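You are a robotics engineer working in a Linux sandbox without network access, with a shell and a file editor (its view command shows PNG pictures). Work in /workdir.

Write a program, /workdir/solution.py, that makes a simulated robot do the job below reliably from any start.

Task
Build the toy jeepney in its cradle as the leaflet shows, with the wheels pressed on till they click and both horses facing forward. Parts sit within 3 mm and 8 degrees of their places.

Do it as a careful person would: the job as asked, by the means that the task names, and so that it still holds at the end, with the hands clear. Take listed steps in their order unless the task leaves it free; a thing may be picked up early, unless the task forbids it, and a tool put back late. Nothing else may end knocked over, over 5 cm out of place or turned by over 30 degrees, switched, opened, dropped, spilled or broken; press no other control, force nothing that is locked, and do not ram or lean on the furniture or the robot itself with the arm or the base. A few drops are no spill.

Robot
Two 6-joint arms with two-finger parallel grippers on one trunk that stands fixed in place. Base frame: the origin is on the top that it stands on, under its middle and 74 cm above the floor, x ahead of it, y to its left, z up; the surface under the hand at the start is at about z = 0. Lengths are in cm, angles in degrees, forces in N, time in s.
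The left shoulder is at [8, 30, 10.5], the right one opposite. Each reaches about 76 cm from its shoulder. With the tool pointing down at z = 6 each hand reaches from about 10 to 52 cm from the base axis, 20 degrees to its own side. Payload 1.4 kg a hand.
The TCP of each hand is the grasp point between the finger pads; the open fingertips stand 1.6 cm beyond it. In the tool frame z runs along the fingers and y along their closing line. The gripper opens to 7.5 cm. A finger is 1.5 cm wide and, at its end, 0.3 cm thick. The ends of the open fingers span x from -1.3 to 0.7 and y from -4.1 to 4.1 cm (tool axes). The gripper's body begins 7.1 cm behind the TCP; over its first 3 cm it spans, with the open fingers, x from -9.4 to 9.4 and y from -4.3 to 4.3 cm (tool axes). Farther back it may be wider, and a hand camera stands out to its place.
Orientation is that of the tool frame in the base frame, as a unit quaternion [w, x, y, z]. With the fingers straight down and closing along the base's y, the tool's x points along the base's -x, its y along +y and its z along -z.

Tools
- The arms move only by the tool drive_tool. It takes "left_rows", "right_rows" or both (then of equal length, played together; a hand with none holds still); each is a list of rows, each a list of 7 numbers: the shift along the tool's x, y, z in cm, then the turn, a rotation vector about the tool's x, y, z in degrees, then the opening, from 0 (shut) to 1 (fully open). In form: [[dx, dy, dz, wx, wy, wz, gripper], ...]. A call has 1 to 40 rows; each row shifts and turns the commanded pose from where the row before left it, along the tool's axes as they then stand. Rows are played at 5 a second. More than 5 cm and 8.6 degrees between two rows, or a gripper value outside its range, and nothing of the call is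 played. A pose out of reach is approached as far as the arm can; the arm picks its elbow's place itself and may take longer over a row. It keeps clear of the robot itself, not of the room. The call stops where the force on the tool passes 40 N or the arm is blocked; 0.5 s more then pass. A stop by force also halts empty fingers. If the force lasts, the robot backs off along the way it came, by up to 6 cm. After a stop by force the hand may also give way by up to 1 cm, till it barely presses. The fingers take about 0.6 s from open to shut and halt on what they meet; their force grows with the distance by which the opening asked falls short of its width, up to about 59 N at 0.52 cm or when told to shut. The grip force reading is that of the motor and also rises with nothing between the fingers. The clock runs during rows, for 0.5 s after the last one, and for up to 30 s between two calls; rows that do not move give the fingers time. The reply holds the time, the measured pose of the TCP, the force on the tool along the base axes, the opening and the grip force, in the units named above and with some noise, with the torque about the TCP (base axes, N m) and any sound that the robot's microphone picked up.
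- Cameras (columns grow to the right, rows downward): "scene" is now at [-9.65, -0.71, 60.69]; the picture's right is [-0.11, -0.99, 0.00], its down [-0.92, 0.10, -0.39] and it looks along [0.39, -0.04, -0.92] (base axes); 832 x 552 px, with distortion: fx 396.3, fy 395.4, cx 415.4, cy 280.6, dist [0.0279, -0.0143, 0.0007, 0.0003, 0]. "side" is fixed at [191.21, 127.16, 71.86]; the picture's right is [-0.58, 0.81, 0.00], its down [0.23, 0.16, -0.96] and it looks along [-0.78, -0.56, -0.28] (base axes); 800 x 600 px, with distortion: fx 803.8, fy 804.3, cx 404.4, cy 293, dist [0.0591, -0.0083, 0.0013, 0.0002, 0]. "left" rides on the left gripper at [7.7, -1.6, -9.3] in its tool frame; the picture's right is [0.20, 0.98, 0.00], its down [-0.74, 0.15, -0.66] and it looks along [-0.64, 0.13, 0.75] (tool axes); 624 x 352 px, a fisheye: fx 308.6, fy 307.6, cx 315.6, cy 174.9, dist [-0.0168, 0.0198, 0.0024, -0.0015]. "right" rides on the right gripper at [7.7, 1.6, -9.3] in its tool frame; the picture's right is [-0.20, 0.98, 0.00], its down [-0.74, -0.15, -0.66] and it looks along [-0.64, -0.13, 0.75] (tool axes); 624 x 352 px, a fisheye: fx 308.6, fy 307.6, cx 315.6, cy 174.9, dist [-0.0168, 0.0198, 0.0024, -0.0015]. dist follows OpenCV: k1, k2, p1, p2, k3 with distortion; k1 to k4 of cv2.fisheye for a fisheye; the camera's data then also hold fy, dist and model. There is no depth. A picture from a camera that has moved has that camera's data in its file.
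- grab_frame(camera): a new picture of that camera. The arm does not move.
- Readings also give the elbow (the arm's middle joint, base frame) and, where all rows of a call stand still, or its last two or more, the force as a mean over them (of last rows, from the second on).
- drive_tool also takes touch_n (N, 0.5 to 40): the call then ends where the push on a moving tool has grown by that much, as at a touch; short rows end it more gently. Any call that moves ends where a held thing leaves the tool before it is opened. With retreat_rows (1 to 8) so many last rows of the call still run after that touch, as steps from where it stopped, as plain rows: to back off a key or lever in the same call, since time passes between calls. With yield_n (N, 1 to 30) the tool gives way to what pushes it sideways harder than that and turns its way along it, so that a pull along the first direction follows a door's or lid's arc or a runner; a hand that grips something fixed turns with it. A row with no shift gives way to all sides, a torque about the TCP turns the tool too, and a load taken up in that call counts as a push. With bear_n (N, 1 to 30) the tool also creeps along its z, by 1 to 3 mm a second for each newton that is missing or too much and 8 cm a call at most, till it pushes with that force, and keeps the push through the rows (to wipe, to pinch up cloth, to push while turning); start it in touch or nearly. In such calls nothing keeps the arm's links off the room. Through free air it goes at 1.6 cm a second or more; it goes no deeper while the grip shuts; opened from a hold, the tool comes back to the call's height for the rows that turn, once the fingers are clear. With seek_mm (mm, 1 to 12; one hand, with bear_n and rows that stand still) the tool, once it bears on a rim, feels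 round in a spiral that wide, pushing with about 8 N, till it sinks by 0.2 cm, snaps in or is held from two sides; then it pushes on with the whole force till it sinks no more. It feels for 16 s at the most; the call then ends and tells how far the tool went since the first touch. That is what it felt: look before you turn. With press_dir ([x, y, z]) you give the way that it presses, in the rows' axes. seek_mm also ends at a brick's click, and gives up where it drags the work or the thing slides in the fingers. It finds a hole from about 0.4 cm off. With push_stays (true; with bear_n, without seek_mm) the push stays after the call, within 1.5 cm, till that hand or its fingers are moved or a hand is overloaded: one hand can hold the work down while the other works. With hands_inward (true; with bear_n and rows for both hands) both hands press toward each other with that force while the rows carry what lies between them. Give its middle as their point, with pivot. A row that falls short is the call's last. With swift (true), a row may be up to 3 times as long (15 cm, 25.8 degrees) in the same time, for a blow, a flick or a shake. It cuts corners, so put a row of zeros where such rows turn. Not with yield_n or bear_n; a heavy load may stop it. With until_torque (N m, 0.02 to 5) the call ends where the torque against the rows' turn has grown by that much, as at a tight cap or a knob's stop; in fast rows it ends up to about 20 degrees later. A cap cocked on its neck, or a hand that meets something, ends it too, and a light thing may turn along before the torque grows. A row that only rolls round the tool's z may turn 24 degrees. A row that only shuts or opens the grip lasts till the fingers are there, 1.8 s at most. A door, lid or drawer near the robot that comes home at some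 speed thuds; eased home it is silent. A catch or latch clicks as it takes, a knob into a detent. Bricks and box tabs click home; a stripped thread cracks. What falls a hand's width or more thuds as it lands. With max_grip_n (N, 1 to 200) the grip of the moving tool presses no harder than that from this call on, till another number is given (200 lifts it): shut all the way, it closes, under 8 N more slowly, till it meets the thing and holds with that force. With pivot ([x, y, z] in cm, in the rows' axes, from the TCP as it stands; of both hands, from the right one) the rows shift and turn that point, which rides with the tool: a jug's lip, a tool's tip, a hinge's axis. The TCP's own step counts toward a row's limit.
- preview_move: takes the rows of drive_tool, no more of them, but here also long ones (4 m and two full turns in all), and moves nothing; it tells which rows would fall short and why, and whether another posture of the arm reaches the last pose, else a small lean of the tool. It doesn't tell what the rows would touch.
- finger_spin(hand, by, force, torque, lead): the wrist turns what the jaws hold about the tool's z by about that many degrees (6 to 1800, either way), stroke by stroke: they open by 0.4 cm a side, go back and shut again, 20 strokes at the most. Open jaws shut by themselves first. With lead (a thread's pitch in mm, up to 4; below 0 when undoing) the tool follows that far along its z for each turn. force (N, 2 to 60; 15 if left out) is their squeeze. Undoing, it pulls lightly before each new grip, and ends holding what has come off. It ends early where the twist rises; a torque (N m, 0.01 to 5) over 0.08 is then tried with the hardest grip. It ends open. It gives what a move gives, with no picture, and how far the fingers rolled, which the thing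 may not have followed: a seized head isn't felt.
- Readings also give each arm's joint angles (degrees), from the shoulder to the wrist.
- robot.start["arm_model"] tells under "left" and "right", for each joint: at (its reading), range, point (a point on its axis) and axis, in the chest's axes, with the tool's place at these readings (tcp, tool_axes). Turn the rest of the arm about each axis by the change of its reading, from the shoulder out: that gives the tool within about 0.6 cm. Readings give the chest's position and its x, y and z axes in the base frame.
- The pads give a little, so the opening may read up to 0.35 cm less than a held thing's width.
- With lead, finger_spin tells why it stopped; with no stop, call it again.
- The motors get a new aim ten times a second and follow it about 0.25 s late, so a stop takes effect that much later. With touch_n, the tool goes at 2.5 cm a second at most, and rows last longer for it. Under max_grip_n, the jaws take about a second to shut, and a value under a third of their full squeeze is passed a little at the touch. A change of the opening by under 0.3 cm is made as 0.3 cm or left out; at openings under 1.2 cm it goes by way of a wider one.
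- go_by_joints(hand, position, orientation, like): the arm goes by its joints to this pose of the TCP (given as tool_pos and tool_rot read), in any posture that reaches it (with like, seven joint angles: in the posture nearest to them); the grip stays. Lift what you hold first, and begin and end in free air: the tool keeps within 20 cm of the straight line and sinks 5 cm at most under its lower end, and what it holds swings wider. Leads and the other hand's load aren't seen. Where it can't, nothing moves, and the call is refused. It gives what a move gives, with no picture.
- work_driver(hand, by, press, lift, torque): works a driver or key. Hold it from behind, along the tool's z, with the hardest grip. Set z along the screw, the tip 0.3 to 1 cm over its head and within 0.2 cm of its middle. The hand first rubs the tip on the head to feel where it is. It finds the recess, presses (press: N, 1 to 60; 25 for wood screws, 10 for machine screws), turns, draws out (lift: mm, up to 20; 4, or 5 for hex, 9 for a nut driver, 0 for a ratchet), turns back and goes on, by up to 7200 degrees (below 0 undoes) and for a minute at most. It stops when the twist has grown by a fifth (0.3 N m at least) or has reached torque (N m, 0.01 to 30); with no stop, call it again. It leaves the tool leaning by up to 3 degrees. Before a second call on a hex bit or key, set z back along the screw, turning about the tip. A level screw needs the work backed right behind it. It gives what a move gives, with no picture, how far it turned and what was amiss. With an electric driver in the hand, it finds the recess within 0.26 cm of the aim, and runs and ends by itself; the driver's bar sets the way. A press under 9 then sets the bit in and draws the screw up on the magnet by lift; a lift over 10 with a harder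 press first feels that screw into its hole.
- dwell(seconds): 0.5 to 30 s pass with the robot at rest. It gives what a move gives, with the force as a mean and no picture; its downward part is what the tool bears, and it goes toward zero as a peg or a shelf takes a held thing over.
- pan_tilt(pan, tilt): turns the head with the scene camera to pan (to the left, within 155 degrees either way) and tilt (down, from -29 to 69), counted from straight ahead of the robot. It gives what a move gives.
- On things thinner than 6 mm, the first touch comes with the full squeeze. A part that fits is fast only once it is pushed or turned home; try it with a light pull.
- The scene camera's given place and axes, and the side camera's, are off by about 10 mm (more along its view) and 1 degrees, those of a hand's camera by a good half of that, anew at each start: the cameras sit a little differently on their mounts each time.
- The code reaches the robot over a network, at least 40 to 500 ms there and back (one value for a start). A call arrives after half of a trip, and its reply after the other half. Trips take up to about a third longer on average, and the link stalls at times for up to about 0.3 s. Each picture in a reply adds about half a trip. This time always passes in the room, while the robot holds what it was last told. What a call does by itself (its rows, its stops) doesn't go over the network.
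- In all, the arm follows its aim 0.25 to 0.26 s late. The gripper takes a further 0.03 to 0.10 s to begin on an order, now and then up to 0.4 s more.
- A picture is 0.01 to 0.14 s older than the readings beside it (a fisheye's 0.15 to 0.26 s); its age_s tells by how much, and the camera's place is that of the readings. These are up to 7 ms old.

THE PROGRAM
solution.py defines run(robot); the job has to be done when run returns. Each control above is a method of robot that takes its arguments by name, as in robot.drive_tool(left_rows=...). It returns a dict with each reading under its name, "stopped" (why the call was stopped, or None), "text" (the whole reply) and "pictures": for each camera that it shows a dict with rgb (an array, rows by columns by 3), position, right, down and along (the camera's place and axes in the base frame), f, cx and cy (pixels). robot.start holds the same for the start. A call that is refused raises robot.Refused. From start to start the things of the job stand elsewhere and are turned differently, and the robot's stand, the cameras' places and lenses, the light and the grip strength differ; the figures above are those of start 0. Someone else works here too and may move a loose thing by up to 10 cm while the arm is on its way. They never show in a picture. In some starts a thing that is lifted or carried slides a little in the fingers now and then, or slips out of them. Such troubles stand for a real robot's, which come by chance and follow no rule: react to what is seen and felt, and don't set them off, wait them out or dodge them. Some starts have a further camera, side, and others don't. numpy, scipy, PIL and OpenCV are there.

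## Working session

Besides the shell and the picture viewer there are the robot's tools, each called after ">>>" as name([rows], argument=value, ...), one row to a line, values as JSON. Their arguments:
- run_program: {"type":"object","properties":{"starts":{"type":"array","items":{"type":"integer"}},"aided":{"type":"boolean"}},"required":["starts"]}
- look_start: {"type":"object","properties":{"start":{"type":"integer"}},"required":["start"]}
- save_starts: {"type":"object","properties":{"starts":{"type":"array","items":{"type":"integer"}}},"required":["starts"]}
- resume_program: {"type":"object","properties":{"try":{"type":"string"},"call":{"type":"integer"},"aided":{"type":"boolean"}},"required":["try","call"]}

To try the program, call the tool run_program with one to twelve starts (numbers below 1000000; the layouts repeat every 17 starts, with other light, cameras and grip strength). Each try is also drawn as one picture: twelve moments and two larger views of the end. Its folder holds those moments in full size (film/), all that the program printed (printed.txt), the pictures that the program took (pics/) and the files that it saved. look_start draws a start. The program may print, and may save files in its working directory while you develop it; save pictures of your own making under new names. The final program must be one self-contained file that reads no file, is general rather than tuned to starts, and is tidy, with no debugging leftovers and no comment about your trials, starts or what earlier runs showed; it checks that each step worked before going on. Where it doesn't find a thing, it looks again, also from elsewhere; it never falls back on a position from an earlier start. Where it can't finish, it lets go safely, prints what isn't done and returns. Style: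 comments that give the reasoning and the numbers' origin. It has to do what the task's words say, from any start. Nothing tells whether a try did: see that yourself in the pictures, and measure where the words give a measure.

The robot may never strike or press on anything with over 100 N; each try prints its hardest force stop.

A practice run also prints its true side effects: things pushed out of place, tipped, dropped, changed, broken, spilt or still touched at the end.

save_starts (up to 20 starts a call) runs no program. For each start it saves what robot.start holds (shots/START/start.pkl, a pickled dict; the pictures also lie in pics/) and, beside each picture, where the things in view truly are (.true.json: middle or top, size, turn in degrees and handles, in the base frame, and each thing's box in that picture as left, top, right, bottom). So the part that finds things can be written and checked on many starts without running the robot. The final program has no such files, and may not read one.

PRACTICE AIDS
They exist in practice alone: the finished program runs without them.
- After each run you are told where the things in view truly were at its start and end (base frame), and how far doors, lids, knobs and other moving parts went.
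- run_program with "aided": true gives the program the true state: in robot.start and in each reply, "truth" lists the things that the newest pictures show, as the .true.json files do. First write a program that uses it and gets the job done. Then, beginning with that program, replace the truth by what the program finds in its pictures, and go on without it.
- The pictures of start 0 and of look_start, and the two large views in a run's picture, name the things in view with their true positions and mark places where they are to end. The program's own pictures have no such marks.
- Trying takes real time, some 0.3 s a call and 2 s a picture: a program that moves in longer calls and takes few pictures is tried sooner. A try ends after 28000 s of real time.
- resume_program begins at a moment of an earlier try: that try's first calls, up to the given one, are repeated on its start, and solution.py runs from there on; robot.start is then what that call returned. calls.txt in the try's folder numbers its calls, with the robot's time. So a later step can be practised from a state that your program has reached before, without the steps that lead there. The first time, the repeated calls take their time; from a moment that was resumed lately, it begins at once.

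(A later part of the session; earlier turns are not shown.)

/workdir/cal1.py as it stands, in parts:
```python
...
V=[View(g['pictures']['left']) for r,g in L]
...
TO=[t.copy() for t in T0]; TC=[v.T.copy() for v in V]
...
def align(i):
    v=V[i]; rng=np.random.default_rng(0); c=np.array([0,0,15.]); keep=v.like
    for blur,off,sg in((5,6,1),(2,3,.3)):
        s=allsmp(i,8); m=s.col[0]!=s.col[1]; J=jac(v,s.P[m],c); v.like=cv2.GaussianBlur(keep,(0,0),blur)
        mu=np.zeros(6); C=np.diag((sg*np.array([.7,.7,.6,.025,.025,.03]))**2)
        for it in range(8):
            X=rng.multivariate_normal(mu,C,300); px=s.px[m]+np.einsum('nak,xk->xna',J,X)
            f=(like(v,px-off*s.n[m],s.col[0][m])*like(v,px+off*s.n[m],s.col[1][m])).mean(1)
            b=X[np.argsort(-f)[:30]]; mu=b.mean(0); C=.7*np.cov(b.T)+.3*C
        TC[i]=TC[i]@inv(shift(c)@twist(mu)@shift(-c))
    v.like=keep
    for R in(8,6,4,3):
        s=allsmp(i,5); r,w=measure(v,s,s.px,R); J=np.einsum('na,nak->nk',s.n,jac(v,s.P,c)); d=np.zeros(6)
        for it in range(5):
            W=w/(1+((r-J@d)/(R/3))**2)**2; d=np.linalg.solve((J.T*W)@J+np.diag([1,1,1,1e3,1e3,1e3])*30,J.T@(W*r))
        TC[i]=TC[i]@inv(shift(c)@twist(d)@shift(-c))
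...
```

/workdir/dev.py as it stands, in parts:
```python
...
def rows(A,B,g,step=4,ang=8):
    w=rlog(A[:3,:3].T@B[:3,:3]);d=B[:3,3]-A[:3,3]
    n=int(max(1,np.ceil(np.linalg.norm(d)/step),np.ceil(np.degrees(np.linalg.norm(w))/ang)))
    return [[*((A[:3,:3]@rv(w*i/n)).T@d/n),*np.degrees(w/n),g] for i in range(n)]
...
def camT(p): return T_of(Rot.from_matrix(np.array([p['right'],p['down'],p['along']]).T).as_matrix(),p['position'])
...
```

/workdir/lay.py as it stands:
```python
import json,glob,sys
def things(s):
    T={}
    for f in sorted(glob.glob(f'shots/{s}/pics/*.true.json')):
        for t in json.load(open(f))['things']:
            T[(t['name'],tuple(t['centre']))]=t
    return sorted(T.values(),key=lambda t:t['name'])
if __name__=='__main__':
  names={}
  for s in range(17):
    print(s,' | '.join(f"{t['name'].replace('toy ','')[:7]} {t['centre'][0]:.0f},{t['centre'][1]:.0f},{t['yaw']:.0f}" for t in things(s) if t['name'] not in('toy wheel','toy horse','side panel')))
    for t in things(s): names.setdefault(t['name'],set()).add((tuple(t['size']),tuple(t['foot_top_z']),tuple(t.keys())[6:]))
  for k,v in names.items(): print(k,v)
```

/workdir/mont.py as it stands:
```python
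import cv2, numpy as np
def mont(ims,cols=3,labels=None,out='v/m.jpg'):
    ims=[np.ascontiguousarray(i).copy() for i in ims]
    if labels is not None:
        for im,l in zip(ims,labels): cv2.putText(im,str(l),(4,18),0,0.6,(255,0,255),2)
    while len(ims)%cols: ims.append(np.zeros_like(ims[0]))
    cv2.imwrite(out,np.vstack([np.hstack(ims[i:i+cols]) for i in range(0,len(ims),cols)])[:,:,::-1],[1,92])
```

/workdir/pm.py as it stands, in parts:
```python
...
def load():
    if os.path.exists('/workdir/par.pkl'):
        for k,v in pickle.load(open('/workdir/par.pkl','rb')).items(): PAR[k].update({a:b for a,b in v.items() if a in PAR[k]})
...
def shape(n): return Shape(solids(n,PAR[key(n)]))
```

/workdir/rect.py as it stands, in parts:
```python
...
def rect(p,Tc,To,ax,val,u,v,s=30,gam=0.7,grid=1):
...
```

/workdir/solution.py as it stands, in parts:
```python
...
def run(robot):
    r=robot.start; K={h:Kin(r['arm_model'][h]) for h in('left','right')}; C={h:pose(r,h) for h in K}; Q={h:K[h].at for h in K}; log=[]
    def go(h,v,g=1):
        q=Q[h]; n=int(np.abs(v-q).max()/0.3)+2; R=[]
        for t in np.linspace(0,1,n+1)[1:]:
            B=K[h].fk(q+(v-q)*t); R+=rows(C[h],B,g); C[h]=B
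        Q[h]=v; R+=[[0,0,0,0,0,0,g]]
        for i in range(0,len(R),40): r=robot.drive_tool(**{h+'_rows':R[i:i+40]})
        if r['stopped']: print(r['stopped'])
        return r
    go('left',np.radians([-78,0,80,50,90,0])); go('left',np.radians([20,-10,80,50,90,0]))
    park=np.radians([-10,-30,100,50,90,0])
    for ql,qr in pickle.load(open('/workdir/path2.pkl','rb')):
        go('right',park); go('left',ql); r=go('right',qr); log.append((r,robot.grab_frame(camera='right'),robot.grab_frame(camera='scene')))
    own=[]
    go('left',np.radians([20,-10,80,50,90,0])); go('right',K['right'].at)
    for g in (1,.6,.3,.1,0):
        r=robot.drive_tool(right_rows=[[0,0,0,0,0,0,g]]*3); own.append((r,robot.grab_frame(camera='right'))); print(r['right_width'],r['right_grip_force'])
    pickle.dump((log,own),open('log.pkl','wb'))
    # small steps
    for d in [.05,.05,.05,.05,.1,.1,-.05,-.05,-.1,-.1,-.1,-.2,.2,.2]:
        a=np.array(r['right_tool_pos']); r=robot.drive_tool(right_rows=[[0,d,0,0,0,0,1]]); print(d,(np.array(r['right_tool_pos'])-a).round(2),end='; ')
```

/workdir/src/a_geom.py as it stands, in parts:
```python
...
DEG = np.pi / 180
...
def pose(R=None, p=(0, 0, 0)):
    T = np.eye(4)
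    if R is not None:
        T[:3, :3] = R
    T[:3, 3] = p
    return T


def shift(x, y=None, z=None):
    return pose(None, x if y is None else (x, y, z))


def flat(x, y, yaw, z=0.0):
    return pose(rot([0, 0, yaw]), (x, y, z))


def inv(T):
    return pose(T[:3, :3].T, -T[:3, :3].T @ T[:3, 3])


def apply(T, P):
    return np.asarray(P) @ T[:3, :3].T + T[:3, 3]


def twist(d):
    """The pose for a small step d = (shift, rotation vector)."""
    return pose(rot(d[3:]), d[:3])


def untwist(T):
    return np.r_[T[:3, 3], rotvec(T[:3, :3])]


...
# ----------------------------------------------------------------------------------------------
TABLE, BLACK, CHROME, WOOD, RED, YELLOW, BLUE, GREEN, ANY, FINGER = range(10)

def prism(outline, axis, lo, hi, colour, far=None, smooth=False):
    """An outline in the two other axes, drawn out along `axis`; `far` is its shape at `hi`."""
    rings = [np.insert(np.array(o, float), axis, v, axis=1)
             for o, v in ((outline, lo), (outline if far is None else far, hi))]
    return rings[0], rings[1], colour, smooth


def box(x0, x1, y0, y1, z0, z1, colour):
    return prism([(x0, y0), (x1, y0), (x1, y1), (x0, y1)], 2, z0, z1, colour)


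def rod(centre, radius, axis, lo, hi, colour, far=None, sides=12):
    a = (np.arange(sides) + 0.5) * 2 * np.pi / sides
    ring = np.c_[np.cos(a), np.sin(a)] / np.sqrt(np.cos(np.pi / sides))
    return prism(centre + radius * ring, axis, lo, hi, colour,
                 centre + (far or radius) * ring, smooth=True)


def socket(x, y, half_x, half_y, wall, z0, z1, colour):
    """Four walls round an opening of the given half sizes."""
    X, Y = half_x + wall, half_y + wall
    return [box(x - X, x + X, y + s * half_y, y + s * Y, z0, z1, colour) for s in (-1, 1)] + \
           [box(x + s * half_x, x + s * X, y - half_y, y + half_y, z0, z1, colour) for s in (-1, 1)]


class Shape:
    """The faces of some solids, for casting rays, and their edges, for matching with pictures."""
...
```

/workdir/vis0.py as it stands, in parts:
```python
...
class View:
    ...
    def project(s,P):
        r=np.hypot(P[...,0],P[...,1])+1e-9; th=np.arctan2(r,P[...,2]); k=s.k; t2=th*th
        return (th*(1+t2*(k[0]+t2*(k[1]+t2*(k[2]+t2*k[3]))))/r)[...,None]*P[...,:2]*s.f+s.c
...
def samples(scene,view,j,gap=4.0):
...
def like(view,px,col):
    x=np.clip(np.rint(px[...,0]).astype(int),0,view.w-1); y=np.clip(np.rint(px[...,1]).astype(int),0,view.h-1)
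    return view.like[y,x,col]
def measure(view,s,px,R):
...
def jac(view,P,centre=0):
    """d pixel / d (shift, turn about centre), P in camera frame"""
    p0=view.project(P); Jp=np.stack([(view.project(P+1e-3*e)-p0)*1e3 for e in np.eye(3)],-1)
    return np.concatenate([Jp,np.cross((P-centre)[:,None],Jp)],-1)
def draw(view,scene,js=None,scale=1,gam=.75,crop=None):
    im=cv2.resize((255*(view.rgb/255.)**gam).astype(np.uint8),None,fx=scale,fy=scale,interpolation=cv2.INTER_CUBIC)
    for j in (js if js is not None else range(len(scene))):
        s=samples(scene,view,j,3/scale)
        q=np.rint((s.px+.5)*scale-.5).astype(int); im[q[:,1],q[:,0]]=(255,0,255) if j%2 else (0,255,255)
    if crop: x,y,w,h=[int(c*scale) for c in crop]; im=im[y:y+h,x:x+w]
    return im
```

>>> run_program(starts=[10])

```text
start 10: the program ran to its end; ended at 68 s after 43 calls; force stops 0; side effects: none; picture: runs/005_start10/film.png
truly, at the start (base frame, cm): side panel middle [30.2, 57.5, 3.9], turned -3.0 degrees; toy horse middle [43.7, 57.4, 2.6], turned 87.0 degrees; toy bench middle [37.7, 67.3, 1.1], turned -3.0 degrees; side panel middle [29.9, 10.3, 3.9], turned -1.0 degrees; toy horse middle [43.4, 9.2, 2.6], turned -91.0 degrees; toy bench middle [40.1, 75.7, 1.1], turned 96.0 degrees; windscreen middle [43.3, 49.7, 3.9], turned -3.0 degrees; toy bonnet middle [21.1, 73.2, 2.0], turned 113.0 degrees; toy roof middle [21.6, -5.1, 1.5], turned 132.0 degrees; route sign middle [37.4, 26.5, 1.3], turned -147.0 degrees; toy wheel middle [25.5, 49.7, 3.0], turned -3.0 degrees; toy wheel middle [33.9, 49.3, 3.0], turned -3.0 degrees; toy wheel middle [25.8, 18.4, 3.0], turned 178.0 degrees; toy wheel middle [34.3, 18.2, 3.0], turned 178.0 degrees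; parts board middle [34.0, 53.3, 0.8], turned -93.0 degrees; jeepney chassis middle [31.1, 35.0, 3.8], turned 0.0 degrees
truly, at the end (base frame, cm): side panel middle [30.2, 57.5, 3.9], turned -3.0 degrees; toy horse middle [43.7, 57.4, 2.6], turned 87.0 degrees; toy bench middle [37.7, 67.3, 1.1], turned -3.0 degrees; side panel middle [29.9, 10.3, 3.9], turned -1.0 degrees; toy horse middle [43.4, 9.2, 2.6], turned -91.0 degrees; toy bench middle [40.1, 75.7, 1.1], turned 96.0 degrees; windscreen middle [43.3, 49.7, 3.9], turned -3.0 degrees; toy bonnet middle [21.1, 73.2, 2.0], turned 113.0 degrees; toy roof middle [21.6, -5.1, 1.5], turned 132.0 degrees; route sign middle [37.4, 26.5, 1.3], turned -147.0 degrees; toy wheel middle [25.5, 49.7, 3.0], turned -3.0 degrees; toy wheel middle [33.9, 49.3, 3.0], turned -3.0 degrees; toy wheel middle [25.8, 18.4, 3.0], turned 178.0 degrees; toy wheel middle [34.3, 18.2, 3.0], turned 178.0 degrees; parts board middle [34.0, 14.2, 0.8], turned -91.0 degrees; jeepney leaflet middle [60.7, 29.9, 13.3], turned -90.0 degrees
7.5 0.1
4.51 0.1
2.3 0.1
0.81 0.1
0.0 41.4
0.05 [-0.02  0.07 -0.05]; 0.05 [-0.02  0.09 -0.02]; 0.05 [0.   0.02 0.  ]; 0.05 [0. 0. 0.]; 0.1 [0.01 0.05 0.02]; 0.1 [0.02 0.16 0.  ]; -0.05 [-0.01 -0.04  0.  ]; -0.05 [ 0.    0.   -0.01]; -0.1 [-0.02 -0.1   0.  ]; -0.1 [-0.03 -0.05 -0.01]; -0.1 [ 0.09 -0.07  0.02]; -0.2 [-0.05 -0.23  0.03]; 0.2 [ 0.04  0.13 -0.02]; 0.2 [-0.01  0.16  0.04];
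```

```bash
cd /workdir; python3 -c "
from rect import *
log,own=pickle.load(open('runs/005_start10/log.pkl','rb'))
def R(i,c,*a,**k):
    p=log[i][1 if c=='right' else 2]['pictures'][c]; return rect(p,camT(p),pose(log[i][0],'left'),*a,gam=.5,grid=2,s=19,**k)
g=lambda im:(255*(im/255.)**.5).astype(np.uint8)
a=[R(0,'right',1,-1,(-16,16),(-28,4)),R(1,'right',0,-1,(-16,16),(-28,4)),R(2,'right',2,-7,(-16,16),(-16,16))]
b=[g(own[i][1]['pictures']['right']['rgb'])[:,8:616] for i in (0,2,4)]
mont([np.vstack([np.hstack(a),np.hstack(b)])],1)
"
```

```text
(no output)
```

View /workdir/v/m.jpg

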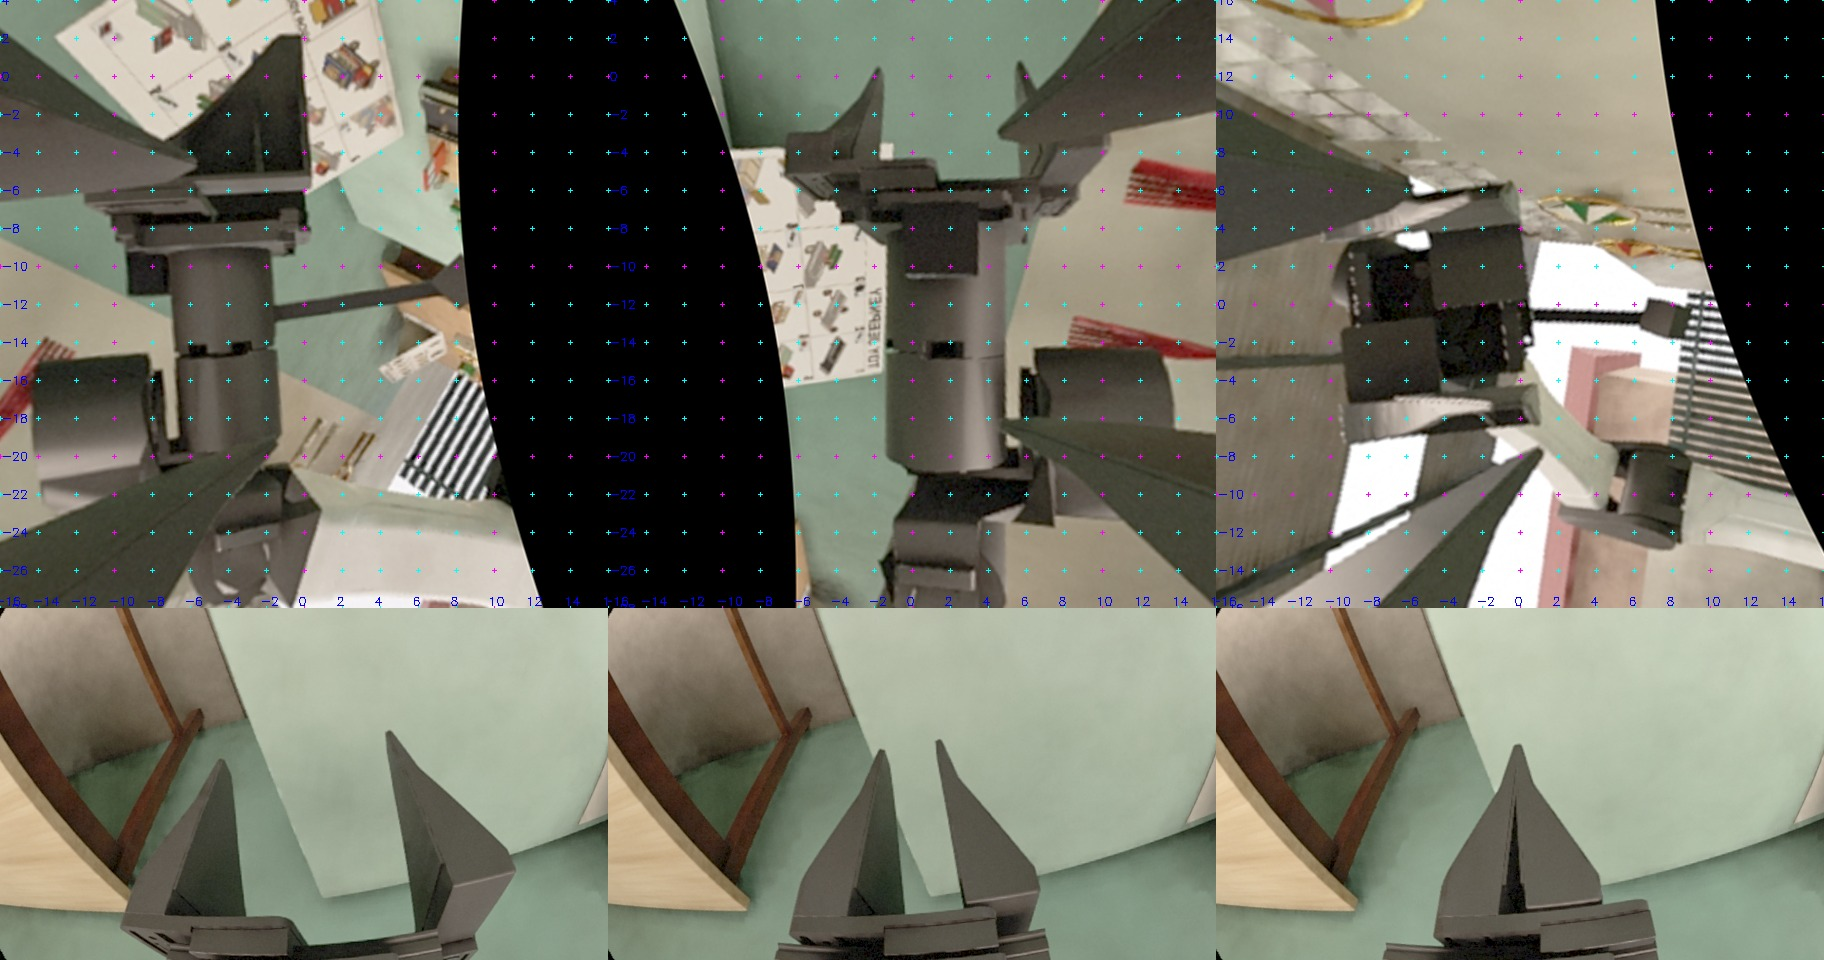

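```bash
cd /workdir; cat > cal3.py <<'E'
from vis0 import *
import pickle,dev,os
from mont import mont
log,own=pickle.load(open('runs/005_start10/log.pkl','rb'))
P=dict(z0=1.6,z1=-.3,z2=-4.0,z3=-5.3,f0=.55,f1=.65,f2=.8,f3=.8,b0=-.95,b1=-2.6,b2=-6.5,b3=-7.7,o0=.25,o1=.6,o2=2.2,o3=2.2,q0=.25,q1=.5,q2=2.2,q3=2.2,i1=0,i2=.2,i3=.2)
def finger(p,g):
    R=[[(p[f'f{k}'],g*p.get(f'i{k}',0)),(p[f'f{k}'],g*p[f'o{k}']),(p[f'b{k}'],g*p[f'o{k}']),(p[f'b{k}'],g*p.get(f'i{k}',0))] for k in range(4)]
    return [prism(R[k],2,p[f'z{k}'],p[f'z{k+1}'],FINGER,R[k+1]) for k in range(3)]
def fs(p,w): return Shape([(a+[0,g*w/2,0],b+[0,g*w/2,0],c,s) for g in(-1,1) for a,b,c,s in finger(p,g)])
class V2(View):
    def __init__(s,p):
        View.__init__(s,p); d=np.clip((150-s.im.max(2))/50,0,1); s.like[...,FINGER]=d; s.like[...,TABLE]=1-d*.8
groups=[]
for s in range(17):
    d=pickle.load(open(f'shots/{s}/start.pkl','rb'))
    for h in('left','right'):
        v=V2(d['pictures'][h]); groups.append([inv(v.T)@dev.pose(d,h),[(v,d[h+'_width'])],h])
v=V2(own[0][1]['pictures']['right']); groups.append([inv(v.T)@dev.pose(own[0][0],'right'),[(V2(g['pictures']['right']),r['right_width']) for r,g in own],'right'])
NO=len(groups)
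for r,g,_ in log:
    v=V2(g['pictures']['right']); groups.append([inv(v.T)@dev.pose(r,'left'),[(v,7.5)],'x'])
T0=[g[0].copy() for g in groups]
def coarse(g):
    v,w=g[1][0]; rng=np.random.default_rng(0); keep=v.like
    for blur,off,sg in((6,6,1),(2,3,.3)):
        s=samples([(fs(P,w),g[0])],v,0,5); m=(s.col[0]!=s.col[1])&(s.P[:,2]>-4.5); J=jac(v,apply(g[0],s.P[m]))[...,:3]; v.like=cv2.GaussianBlur(keep,(0,0),blur)
        mu=np.zeros(3); C=np.eye(3)*(sg*.8)**2
        for it in range(8):
            X=rng.multivariate_normal(mu,C,300); px=s.px[m]+np.einsum('nak,xk->xna',J,X)
            f=(like(v,px-off*s.n[m],s.col[0][m])*like(v,px+off*s.n[m],s.col[1][m])).mean(1)
            b=X[np.argsort(-f)[:30]]; mu=b.mean(0); C=.7*np.cov(b.T)+.3*C
        g[0]=shift(mu)@g[0]
    v.like=keep
def bundle(R):
    K=list(P); n=len(K)+6*len(groups); rows=[]; dS={}
    for gi,(T,vs,h) in enumerate(groups):
        for v,w in vs:
            sh=fs(P,w); s=samples([(sh,T)],v,0,3); r,wt=measure(v,s,s.px,R); wt=wt*np.where(s.crease,.2,1)*(s.P[:,2]>-5.2)*(8 if gi>=NO-1 else 1)
            if not dS:
                for a in K: s2=fs({**P,a:P[a]+.01},w); dS[a]=((s2.a-sh.a)*100,(s2.b-sh.b)*100)
            Jc=np.einsum('na,nak->nk',s.n,jac(v,apply(T,s.P))); Jo=Jc[:,:3]@T[:3,:3]
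            Jp=np.array([(Jo*(da[s.e]*(1-s.t[:,None])+db[s.e]*s.t[:,None])).sum(1) for da,db in dS.values()]).T
            rows.append((np.r_[np.arange(len(K)),len(K)+6*gi+np.arange(6)],np.c_[Jp,Jc],r,wt))
    d=np.zeros(n)
    for it in range(5):
        H=np.zeros((n,n)); b=np.zeros(n)
        for ix,J,r,w in rows:
            W=w/(1+((r-J@d[ix])/(R/3))**2)**2; H[np.ix_(ix,ix)]+=(J.T*W)@J; b[ix]+=J.T@(W*r)
        lam=np.r_[np.full(len(K),300.),np.tile([60,60,60,3e5,3e5,3e5],NO),np.tile([30,30,30,3e4,3e4,3e4],len(groups)-NO)]
        for gi,g in enumerate(groups): o=len(K)+6*gi; b[o:o+6]+=lam[o:o+6]*untwist(T0[gi]@inv(g[0]))
        for a in('z0','z3'): lam[K.index(a)]=1e9
        d=np.linalg.solve(H+np.diag(lam),b)
    for a,x in zip(K,d): P[a]+=x
    for gi,g in enumerate(groups): g[0]=twist(d[len(K)+6*gi:][:6])@g[0]
for g in groups: coarse(g)
for R in (12,12,8,8,6): bundle(R)
for g in groups: coarse(g)
for R in (8,6,6,4,4,3,3,3,3): bundle(R)
print({a:round(b,2) for a,b in P.items()}); np.set_printoptions(precision=2,suppress=True)
E=np.array([untwist(inv(g[0])@t) for g,t in zip(groups[:NO],T0)]); print(E.mean(0),E.std(0),E[20])
pickle.dump((P,[g[0] for g in groups]),open('cal3.pkl','wb'))
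def dr(gi,k=0,crop=(60,100,440,250)):
    T,vs,h=groups[gi]; return draw(vs[k][0],[(fs(P,vs[k][1]),T)],None,2,.5,crop)
mont([dr(NO-1,0),dr(NO-1,3),dr(4),dr(NO,0,(100,0,440,250)),dr(NO+1,0,(100,0,440,250)),dr(NO+2,0,(100,0,440,250))],2)
E
python3 cal3.py
```

```text
{'z0': np.float64(1.6), 'z1': np.float64(-1.04), 'z2': np.float64(-4.13), 'z3': np.float64(-5.3), 'f0': np.float64(0.53), 'f1': np.float64(0.54), 'f2': np.float64(0.56), 'f3': np.float64(0.51), 'b0': np.float64(-0.68), 'b1': np.float64(-2.92), 'b2': np.float64(-5.73), 'b3': np.float64(-7.46), 'o0': np.float64(0.29), 'o1': np.float64(0.73), 'o2': np.float64(1.99), 'o3': np.float64(2.51), 'q0': np.float64(0.25), 'q1': np.float64(0.5), 'q2': np.float64(2.2), 'q3': np.float64(2.2), 'i1': np.float64(0.06), 'i2': np.float64(0.27), 'i3': np.float64(0.34)}
[-0.03  0.1  -0.07 -0.   -0.   -0.  ] [0.52 0.44 0.41 0.   0.   0.  ] [ 0.79  0.45 -0.07 -0.01  0.    0.  ]/workdir/cal3.py:30: RuntimeWarning: Mean of empty slice.
  f=(like(v,px-off*s.n[m],s.col[0][m])*like(v,px+off*s.n[m],s.col[1][m])).mean(1)
numpy/_core/_methods.py:136: RuntimeWarning: invalid value encountered in divide
  ret = um.true_divide(
```

View /workdir/v/m.jpg

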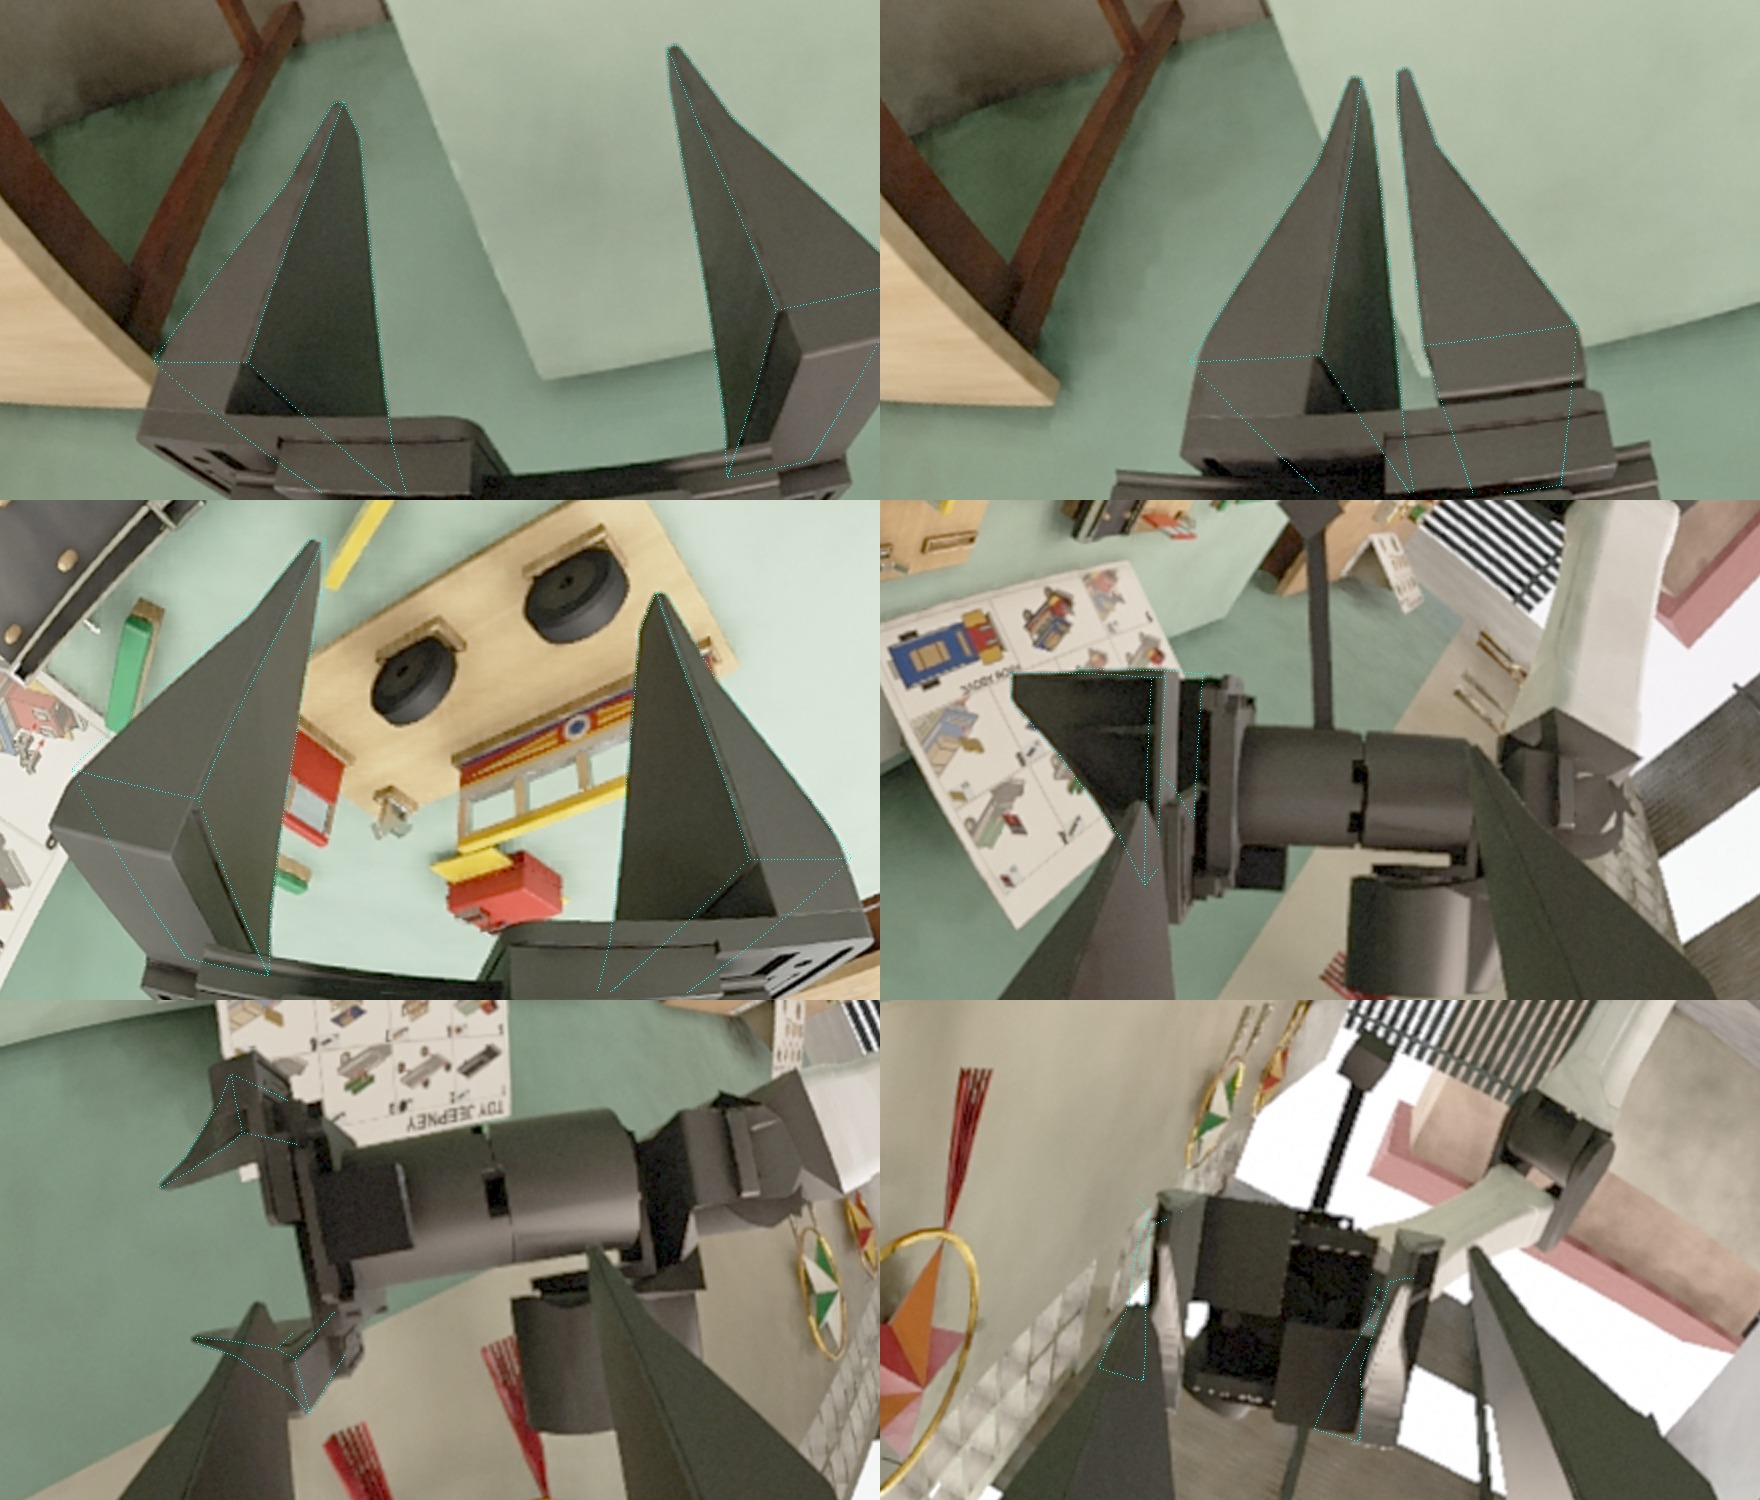

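```bash
cd /workdir
sed -i 's/^TABLE, BLACK, CHROME, WOOD, RED, YELLOW, BLUE, GREEN, ANY, FINGER = range(10)/TABLE, BLACK, CHROME, WOOD, RED, YELLOW, BLUE, GREEN, ANY, FINGER, PAPER = range(11)/' src/a_geom.py
cat > t2.py <<'E'
from cal1 import *
import rect
rect.proj=lambda p,P: View.project(V[0],P)
def R(i,j,*a,**k): return rect.rect(V[i].p,TC[i],TO[j],*a,**k)
a=[R(6,15,1,-.28,(-2.2,2.2),(-.2,4.2),s=80),R(13,16,1,-.28,(-2.2,2.2),(-.2,4.2),s=80),R(3,15,1,-.28,(-2.2,2.2),(-.2,4.2),s=80),R(30,10,0,.33,(-2.8,2.8),(-.8,3.6),s=80)]
b=[R(39,0,2,3,(5,9.4),(2.4,6.8),s=80),R(37,0,2,3,(-11,-6.6),(2.4,6.8),s=80),R(48,14,1,-.6,(-2.2,2.2),(-2.2,2.2),s=80,gam=.35),R(7,3,1,-.33,(-2.8,2.8),(-.4,4),s=80)]
h=min(x.shape[0] for x in a+b); A=np.hstack([x[:h] for x in a]); B=np.hstack([x[:h] for x in b]); w=min(A.shape[1],B.shape[1])
mont([A[:,:w],B[:,:w]],1)
E
python3 t2.py
```

```text
(no output)
```

View /workdir/v/m.jpg

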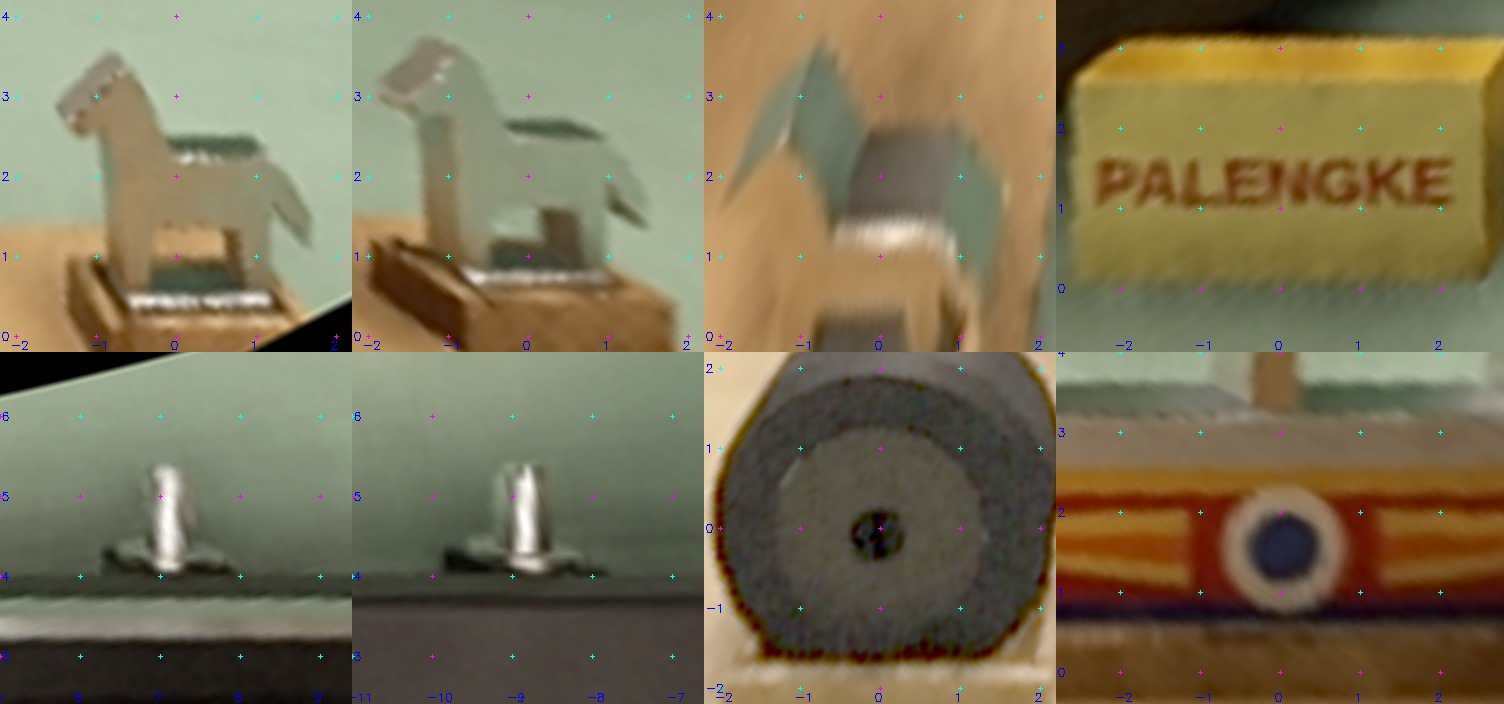

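```bash
cd /workdir; cat >> src/a_geom.py <<'E'

    def distance(self, P):
        """Distance of points from the shape; near corners it errs on the small side."""
        return np.maximum.reduceat(P @ self.normal.T - self.offset, self.first[:-1], axis=1).min(1)

    def skin(self, spacing):
        """Points along all edges, about `spacing` apart."""
        counts = np.ceil(np.linalg.norm(self.b - self.a, axis=1) / spacing).astype(int) + 1
        P = np.vstack([np.linspace(a, b, n) for a, b, n in zip(self.a, self.b, counts)])
        cells = np.rint(P / (0.7 * spacing))
        outer_first = np.argsort(-np.linalg.norm(P - self.centre, axis=1))
        return P[outer_first][np.unique(cells[outer_first], axis=0, return_index=True)[1]]
E
cat > src/b_kit.py <<'E'


# ----------------------------------------------------------------------------------------------
# The kit, as measured from close pictures. Each part's frame has the jeepney's front towards -x
# and z = 0 at its underside; a wheel's origin is its middle, with the hub towards +y.
# ----------------------------------------------------------------------------------------------
SIDES = (-1, 1)
DECK, RAIL_TOP, WALL = 4.78, 5.52, 0.22
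AXLES_X, AXLE_Z, AXLE_TIP, COLLAR = (-8.9, 7.1), 3.0, 5.4, 4.33
BOARD_TOP = 0.8


def chassis_solids():
    solids = [box(-12.5, 12.33, -4.21, 4.21, 3.7, DECK, BLACK),
              box(-13.31, -12.76, -4.4, 4.4, 3.41, 4.46, CHROME),      # bumper
              box(12.33, 13.41, -1.7, 1.7, 3.75, 3.95, CHROME),        # rear step
              box(-11.55, 11.37, -2.6, 2.6, 0, 1.94, WOOD),            # cradle
              box(-11.55, 11.37, -2.6, 2.6, 1.94, 3.7, ANY)]
    solids += socket(-4.41, 0, 0.48, 3.18, WALL, DECK, RAIL_TOP, CHROME)
    for s in SIDES:
        solids += socket(4.2, s * 3.54, 7.63, 0.47, WALL, DECK, RAIL_TOP, CHROME)
        for x in AXLES_X:
            solids += [box(x - 0.75, x + 0.75, s * 2.6, s * 4.2, 2.25, 3.7, BLACK),
                       rod((x, AXLE_Z), 0.59, 1, s * 4.2, s * COLLAR, CHROME),
                       rod((x, AXLE_Z), 0.28, 1, s * COLLAR, s * AXLE_TIP, CHROME, 0.24, 8)]
    for peg in [(2.2, 1.95), (2.2, -1.95), (9.2, 1.95), (9.2, -1.95), (-10.6, 0), (-6.8, 0)]:
        solids += [rod(peg, 0.29, 2, DECK, 5.39, WOOD, sides=10), rod(peg, 0.29, 2, 5.39, 5.62, WOOD, 0.18, 10)]
    return solids


def board_slots(side):
    """Kind, place and half opening of the slots in the parts board on that side of the chassis."""
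    def slot(kind, x, y, degrees, z, half):
        return kind, flat(x, side * y, degrees * DEG, z), half
    hub_out = 0 if side > 0 else 180
    return [slot("wheel", -8.5, -4.0, hub_out, 3.0, (1.76, 0.84)), slot("wheel", 0, -4.0, hub_out, 3.0, (1.76, 0.84)),
            slot("panel", -4.0, 4.0, 0, BOARD_TOP, (7.66, 0.49)),
            slot("horse", 9.55, 4.8, 90 * side, BOARD_TOP, (0.48, 1.04)),
            slot("windscreen", 9.5, -3.0, 0, BOARD_TOP, (0.5, 3.2))]


def board_solids(side):
    solids = [box(-12.42, 12.42, -6.43, 6.43, 0, BOARD_TOP, WOOD)]
    for _, T, half in board_slots(side):
        solids += socket(*T[:2, 3], *half, WALL, BOARD_TOP, 1.52, WOOD)
    return solids


def bonnet_solids():
    solids = [box(-3.47, 3.57, -2.73, 2.73, 0, 3.31, RED), box(-3.63, -3.47, -1.49, 1.49, 0.53, 2.9, ANY)]
    for s in SIDES:
        solids += [box(-2.86, 2.71, s * 2.73, s * 5.59, 0.78, 1.02, YELLOW),
                   rod((s * 2.16, 2.2), 0.47, 0, -3.75, -3.47, CHROME)]
        solids += socket(-1.79, s * 1.6, 1.02, 0.51, 0.2, 3.31, 4.02, CHROME)
    return solids


def roof_solids():
    solids = [box(-8.94, 8.94, -4.28, 4.28, 0.54, 1.16, BLUE), box(-2.61, 5.26, -1.93, 1.93, 1.16, 2.9, WOOD)]
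    solids += [box(x - 0.13, x + 0.13, -1.95, 1.95, 1.16, 2.92, BLACK) for x in (-0.9, 3.53)]
    solids += socket(-7.25, 0, 0.48, 2.8, WALL, 1.16, 1.76, CHROME)
    for s in SIDES:
        solids += [box(-8.59, 9.0, s * 4.04, s * 4.29, 0, 0.54, YELLOW),
                   box(-5.65, 8.29, s * 3.84, s * 4.15, 1.16, 1.63, CHROME)]
    return solids


def panel_solids():
    bands = [(0, 0.8, ANY), (0.8, 2.23, RED), (2.23, 2.55, YELLOW), (2.55, 3.18, CHROME), (5.47, 6.17, YELLOW)]
    return [box(-7.46, 7.46, -0.33, 0.33, *band) for band in bands] + \
           [box(x - 0.25, x + 0.25, -0.33, 0.33, 3.18, 5.47, CHROME) for x in (-7.21, -3.6, 0, 3.6, 7.21)]


def windscreen_solids():
    return [box(-0.33, 0.33, -3.03, 3.03, 0, 3.61, RED), box(-0.33, 0.33, -3.03, 3.03, 5.65, 6.15, RED),
            box(-0.1, 0.1, -2.7, 2.7, 3.61, 5.65, ANY)] + \
           [box(-0.33, 0.33, y - 0.18, y + 0.18, 3.61, 5.65, CHROME) for y in (-2.85, 0, 2.85)]


def horse_solids():
    outlines = [[(-1.05, 0.55), (-0.6, 0.55), (-0.6, 1.4), (-1.05, 1.4)],      # forelegs
                [(0.5, 0.55), (0.9, 0.55), (0.9, 1.4), (0.5, 1.4)],            # hind legs
                [(-1.05, 1.4), (0.9, 1.4), (0.9, 2.35), (-1.05, 2.35)],        # body
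                [(-1.05, 2.35), (-0.3, 2.35), (-0.9, 3.52), (-1.12, 2.8)],     # neck
                [(-1.7, 2.9), (-1.45, 2.6), (-1.12, 2.8), (-0.9, 3.52)],       # head
                [(0.9, 1.8), (1.38, 1.25), (1.42, 1.55), (0.9, 2.25)]]         # tail
    return [box(-0.9, 0.9, -0.38, 0.38, 0, 0.55, CHROME)] + [prism(o, 1, -0.29, 0.29, CHROME) for o in outlines]


SHAPES = {kind: Shape(solids) for kind, solids in {
    "chassis": chassis_solids(), "left board": board_solids(-1), "right board": board_solids(1),
    "bonnet": bonnet_solids(), "roof": roof_solids(), "panel": panel_solids(),
    "windscreen": windscreen_solids(), "horse": horse_solids(),
    "wheel": [rod((0, 0), 2.18, 1, -0.58, 0.58, BLACK, sides=24), rod((0, 0), 1.33, 1, 0.58, 0.62, YELLOW, sides=16),
              rod((0, 0), 0.79, 1, 0.62, 0.66, CHROME)],
    "bench": [box(-4.97, 4.97, -0.78, 0.78, 0, 1.23, WOOD), box(-4.91, 4.91, -0.74, 0.74, 1.23, 2.12, GREEN)],
    "sign": [box(-0.33, 0.33, -2.56, 2.56, 0, 2.59, YELLOW)],
    "leaflet": [prism([(-9.65, 0), (9.65, 0), (0.3, 26.5), (-0.3, 26.5)], 1, -21, 21, PAPER)],
}.items()}


def hand_solids(width):
    """Both fingers and their slides in the tool frame: wedges with a straight front edge at +x."""
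    sections = [(1.6, -0.68, 0, 0.29), (-1.04, -2.92, 0.06, 0.73), (-4.7, -6.25, 0.3, 2.25), (-6.6, -8.6, 0.3, 2.6)]
    solids = [box(-9.0, 0.9, -4.3, 4.3, -9.0, -5.7, FINGER)]
    for s in SIDES:
        rings = [[(x, s * (width / 2 + y)) for x, y in ((0.54, inner), (0.54, outer), (back, outer), (back, inner))]
                 for _, back, inner, outer in sections]
        solids += [prism(rings[k], 2, sections[k][0], sections[k + 1][0], FINGER, rings[k + 1]) for k in range(3)]
    return solids
E
cat > src/d_arm.py <<'E'


# ----------------------------------------------------------------------------------------------
# Kinematics. Joints here are (slew, shoulder, elbow, pitch, swing, roll), alike for both arms,
# with swing 0 for a straight wrist. The lengths are those of robot.start["arm_model"].
# ----------------------------------------------------------------------------------------------
SHOULDER, UPPER_ARM, WRIST = (2.0, 10.5), 26.4, 7.4
FOREARM, FOREARM_RISE = np.hypot(24.5, 6.0), np.arctan2(6.0, 24.5)
WRIST_IN_TOOL = np.array([-4.41, 0, -16.63])
LEVEL_TOOL = np.array([[0.0, 0, 1], [0, 1, 0], [-1, 0, 0]])


def turns(axis, angles):
    R = np.zeros((len(angles), 3, 3))
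    i, j = (axis + 1) % 3, (axis + 2) % 3
    R[:, axis, axis] = 1
    R[:, i, i] = R[:, j, j] = np.cos(angles)
    R[:, j, i], R[:, i, j] = np.sin(angles), -np.sin(angles)
    return R


class Linkage:
    """Forward and inverse kinematics of one arm, for many postures at once."""

    def __init__(self, model):
        used = [0, 1, 3, 4, 5, 6]
        self.foot = np.r_[model["point"][0][:2], 0.0]
        spans = np.array(model["range"])[used] - np.array([0, 0, 0, 0, 90, 0])[:, None]
        spans[0] *= model["axis"][0][2]
        self.low, self.high = np.sort(spans * DEG, axis=1).T

    def forward(self, q):
        """Tool poses; the places of shoulder, elbow, pitch joint and wrist; the swing axis."""
        q = np.atleast_2d(q)
        slew = turns(2, q[:, 0])
        forearm, pitch = q[:, 1] + q[:, 2] - np.pi / 2 - FOREARM_RISE, q[:, 1:4].sum(1) - np.pi / 2
        joints = [self.foot + slew @ np.array([SHOULDER[0], 0, SHOULDER[1]])]
        for length, dip in ((UPPER_ARM, q[:, 1] - np.pi / 2), (FOREARM, forearm), (WRIST, pitch)):
            link = slew @ turns(1, dip)
            joints.append(joints[-1] + length * link[:, :, 0])
        T = np.tile(np.eye(4), (len(q), 1, 1))
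        T[:, :3, :3] = link @ turns(2, q[:, 4]) @ turns(0, q[:, 5]) @ LEVEL_TOOL
        T[:, :3, 3] = joints[-1] - T[:, :3, :3] @ WRIST_IN_TOOL
        return T, np.stack(joints, 1), link[:, :, 2]

    def inverse(self, T):
        """Joints for tool poses, and how far (rad) each stays from the limits: below 0, out of reach."""
        T = np.reshape(T, (-1, 4, 4))
        w = T[:, :3, 3] + T[:, :3, :3] @ WRIST_IN_TOOL - self.foot
        middle = (self.low[0] + self.high[0]) / 2
        slew = (np.arctan2(w[:, 1], w[:, 0]) - middle + np.pi) % (2 * np.pi) + middle - np.pi
        R = turns(2, -slew) @ T[:, :3, :3] @ LEVEL_TOOL.T
        pitch, swing = np.arctan2(-R[:, 2, 0], R[:, 0, 0]), np.arcsin(np.clip(R[:, 1, 0], -1, 1))
        roll = np.arctan2(-R[:, 1, 2], R[:, 1, 1])
        out = np.hypot(w[:, 0], w[:, 1]) - WRIST * np.cos(pitch) - SHOULDER[0]
        up = w[:, 2] + WRIST * np.sin(pitch) - SHOULDER[1]
        cos_bend = (out ** 2 + up ** 2 - UPPER_ARM ** 2 - FOREARM ** 2) / (2 * UPPER_ARM * FOREARM)
        bend = np.arccos(np.clip(cos_bend, -1, 1))
        shoulder = np.arctan2(out, up) - np.arctan2(FOREARM * np.sin(bend), UPPER_ARM + FOREARM * np.cos(bend))
        elbow = bend + FOREARM_RISE
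        q = np.c_[slew, shoulder, elbow, pitch + np.pi / 2 - shoulder - elbow, swing, roll]
        room = np.minimum(q - self.low, self.high - q).min(1)
        return q, np.where(np.abs(cos_bend) < 1, np.minimum(room, bend / 3), -1)
E
cat > t3.py <<'E'
import pickle
exec(open('src/a_geom.py').read()+open('src/b_kit.py').read()+open('src/d_arm.py').read())
import dev
np.set_printoptions(precision=2,suppress=True)
log,own=pickle.load(open('runs/005_start10/log.pkl','rb')); d=pickle.load(open('shots/10/start.pkl','rb'))
for h in('left','right'):
    k=Linkage(d['arm_model'][h]); print(k.low/DEG,k.high/DEG)
    for r,_,_ in log:
        q,room=k.inverse(dev.pose(r,h)); print(q[0]/DEG,r[h+'_joint angles'],room/DEG,np.abs(k.forward(q)[0][0]-dev.pose(r,h)).max().round(4))
E
python3 t3.py
```

```text
[-173.  -88.    2.  -88.  -88. -118.] [148. 118. 175.  88.  88. 118.]
[-42.75  13.66  59.46  71.15   7.45 -19.73] [42.7, 13.7, 0.0, 59.5, 71.2, 97.4, 19.8] [15.23] 0.0
[-55.32   0.97  88.76  12.76   6.73  82.42] [55.3, 1.0, 0.0, 88.7, 12.8, 96.8, -82.4] [25.] 0.0
[-52.46   0.25  67.49  44.33 -36.53  24.55] [52.4, 0.1, 0.0, 67.6, 44.2, 53.5, -24.5] [17.91] 0.0
[-148.  -88.    2.  -88.  -88. -118.] [173. 118. 175.  88.  88. 118.]
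[16.94 -4.51 64.03 78.83 60.83 -4.37] [16.9, -4.5, 0.0, 64.1, 78.9, 29.1, -4.4] [9.17] 0.0
[ 48.33 -12.45  48.21  81.9    3.69  11.79] [48.3, -12.6, 0.0, 48.4, 81.8, 86.3, 11.8] [6.1] 0.0
[ -6.54 -38.63 103.01  61.25  82.6  -72.93] [-6.5, -38.7, 0.0, 103.2, 60.8, 7.4, -72.5] [5.4] 0.0
```

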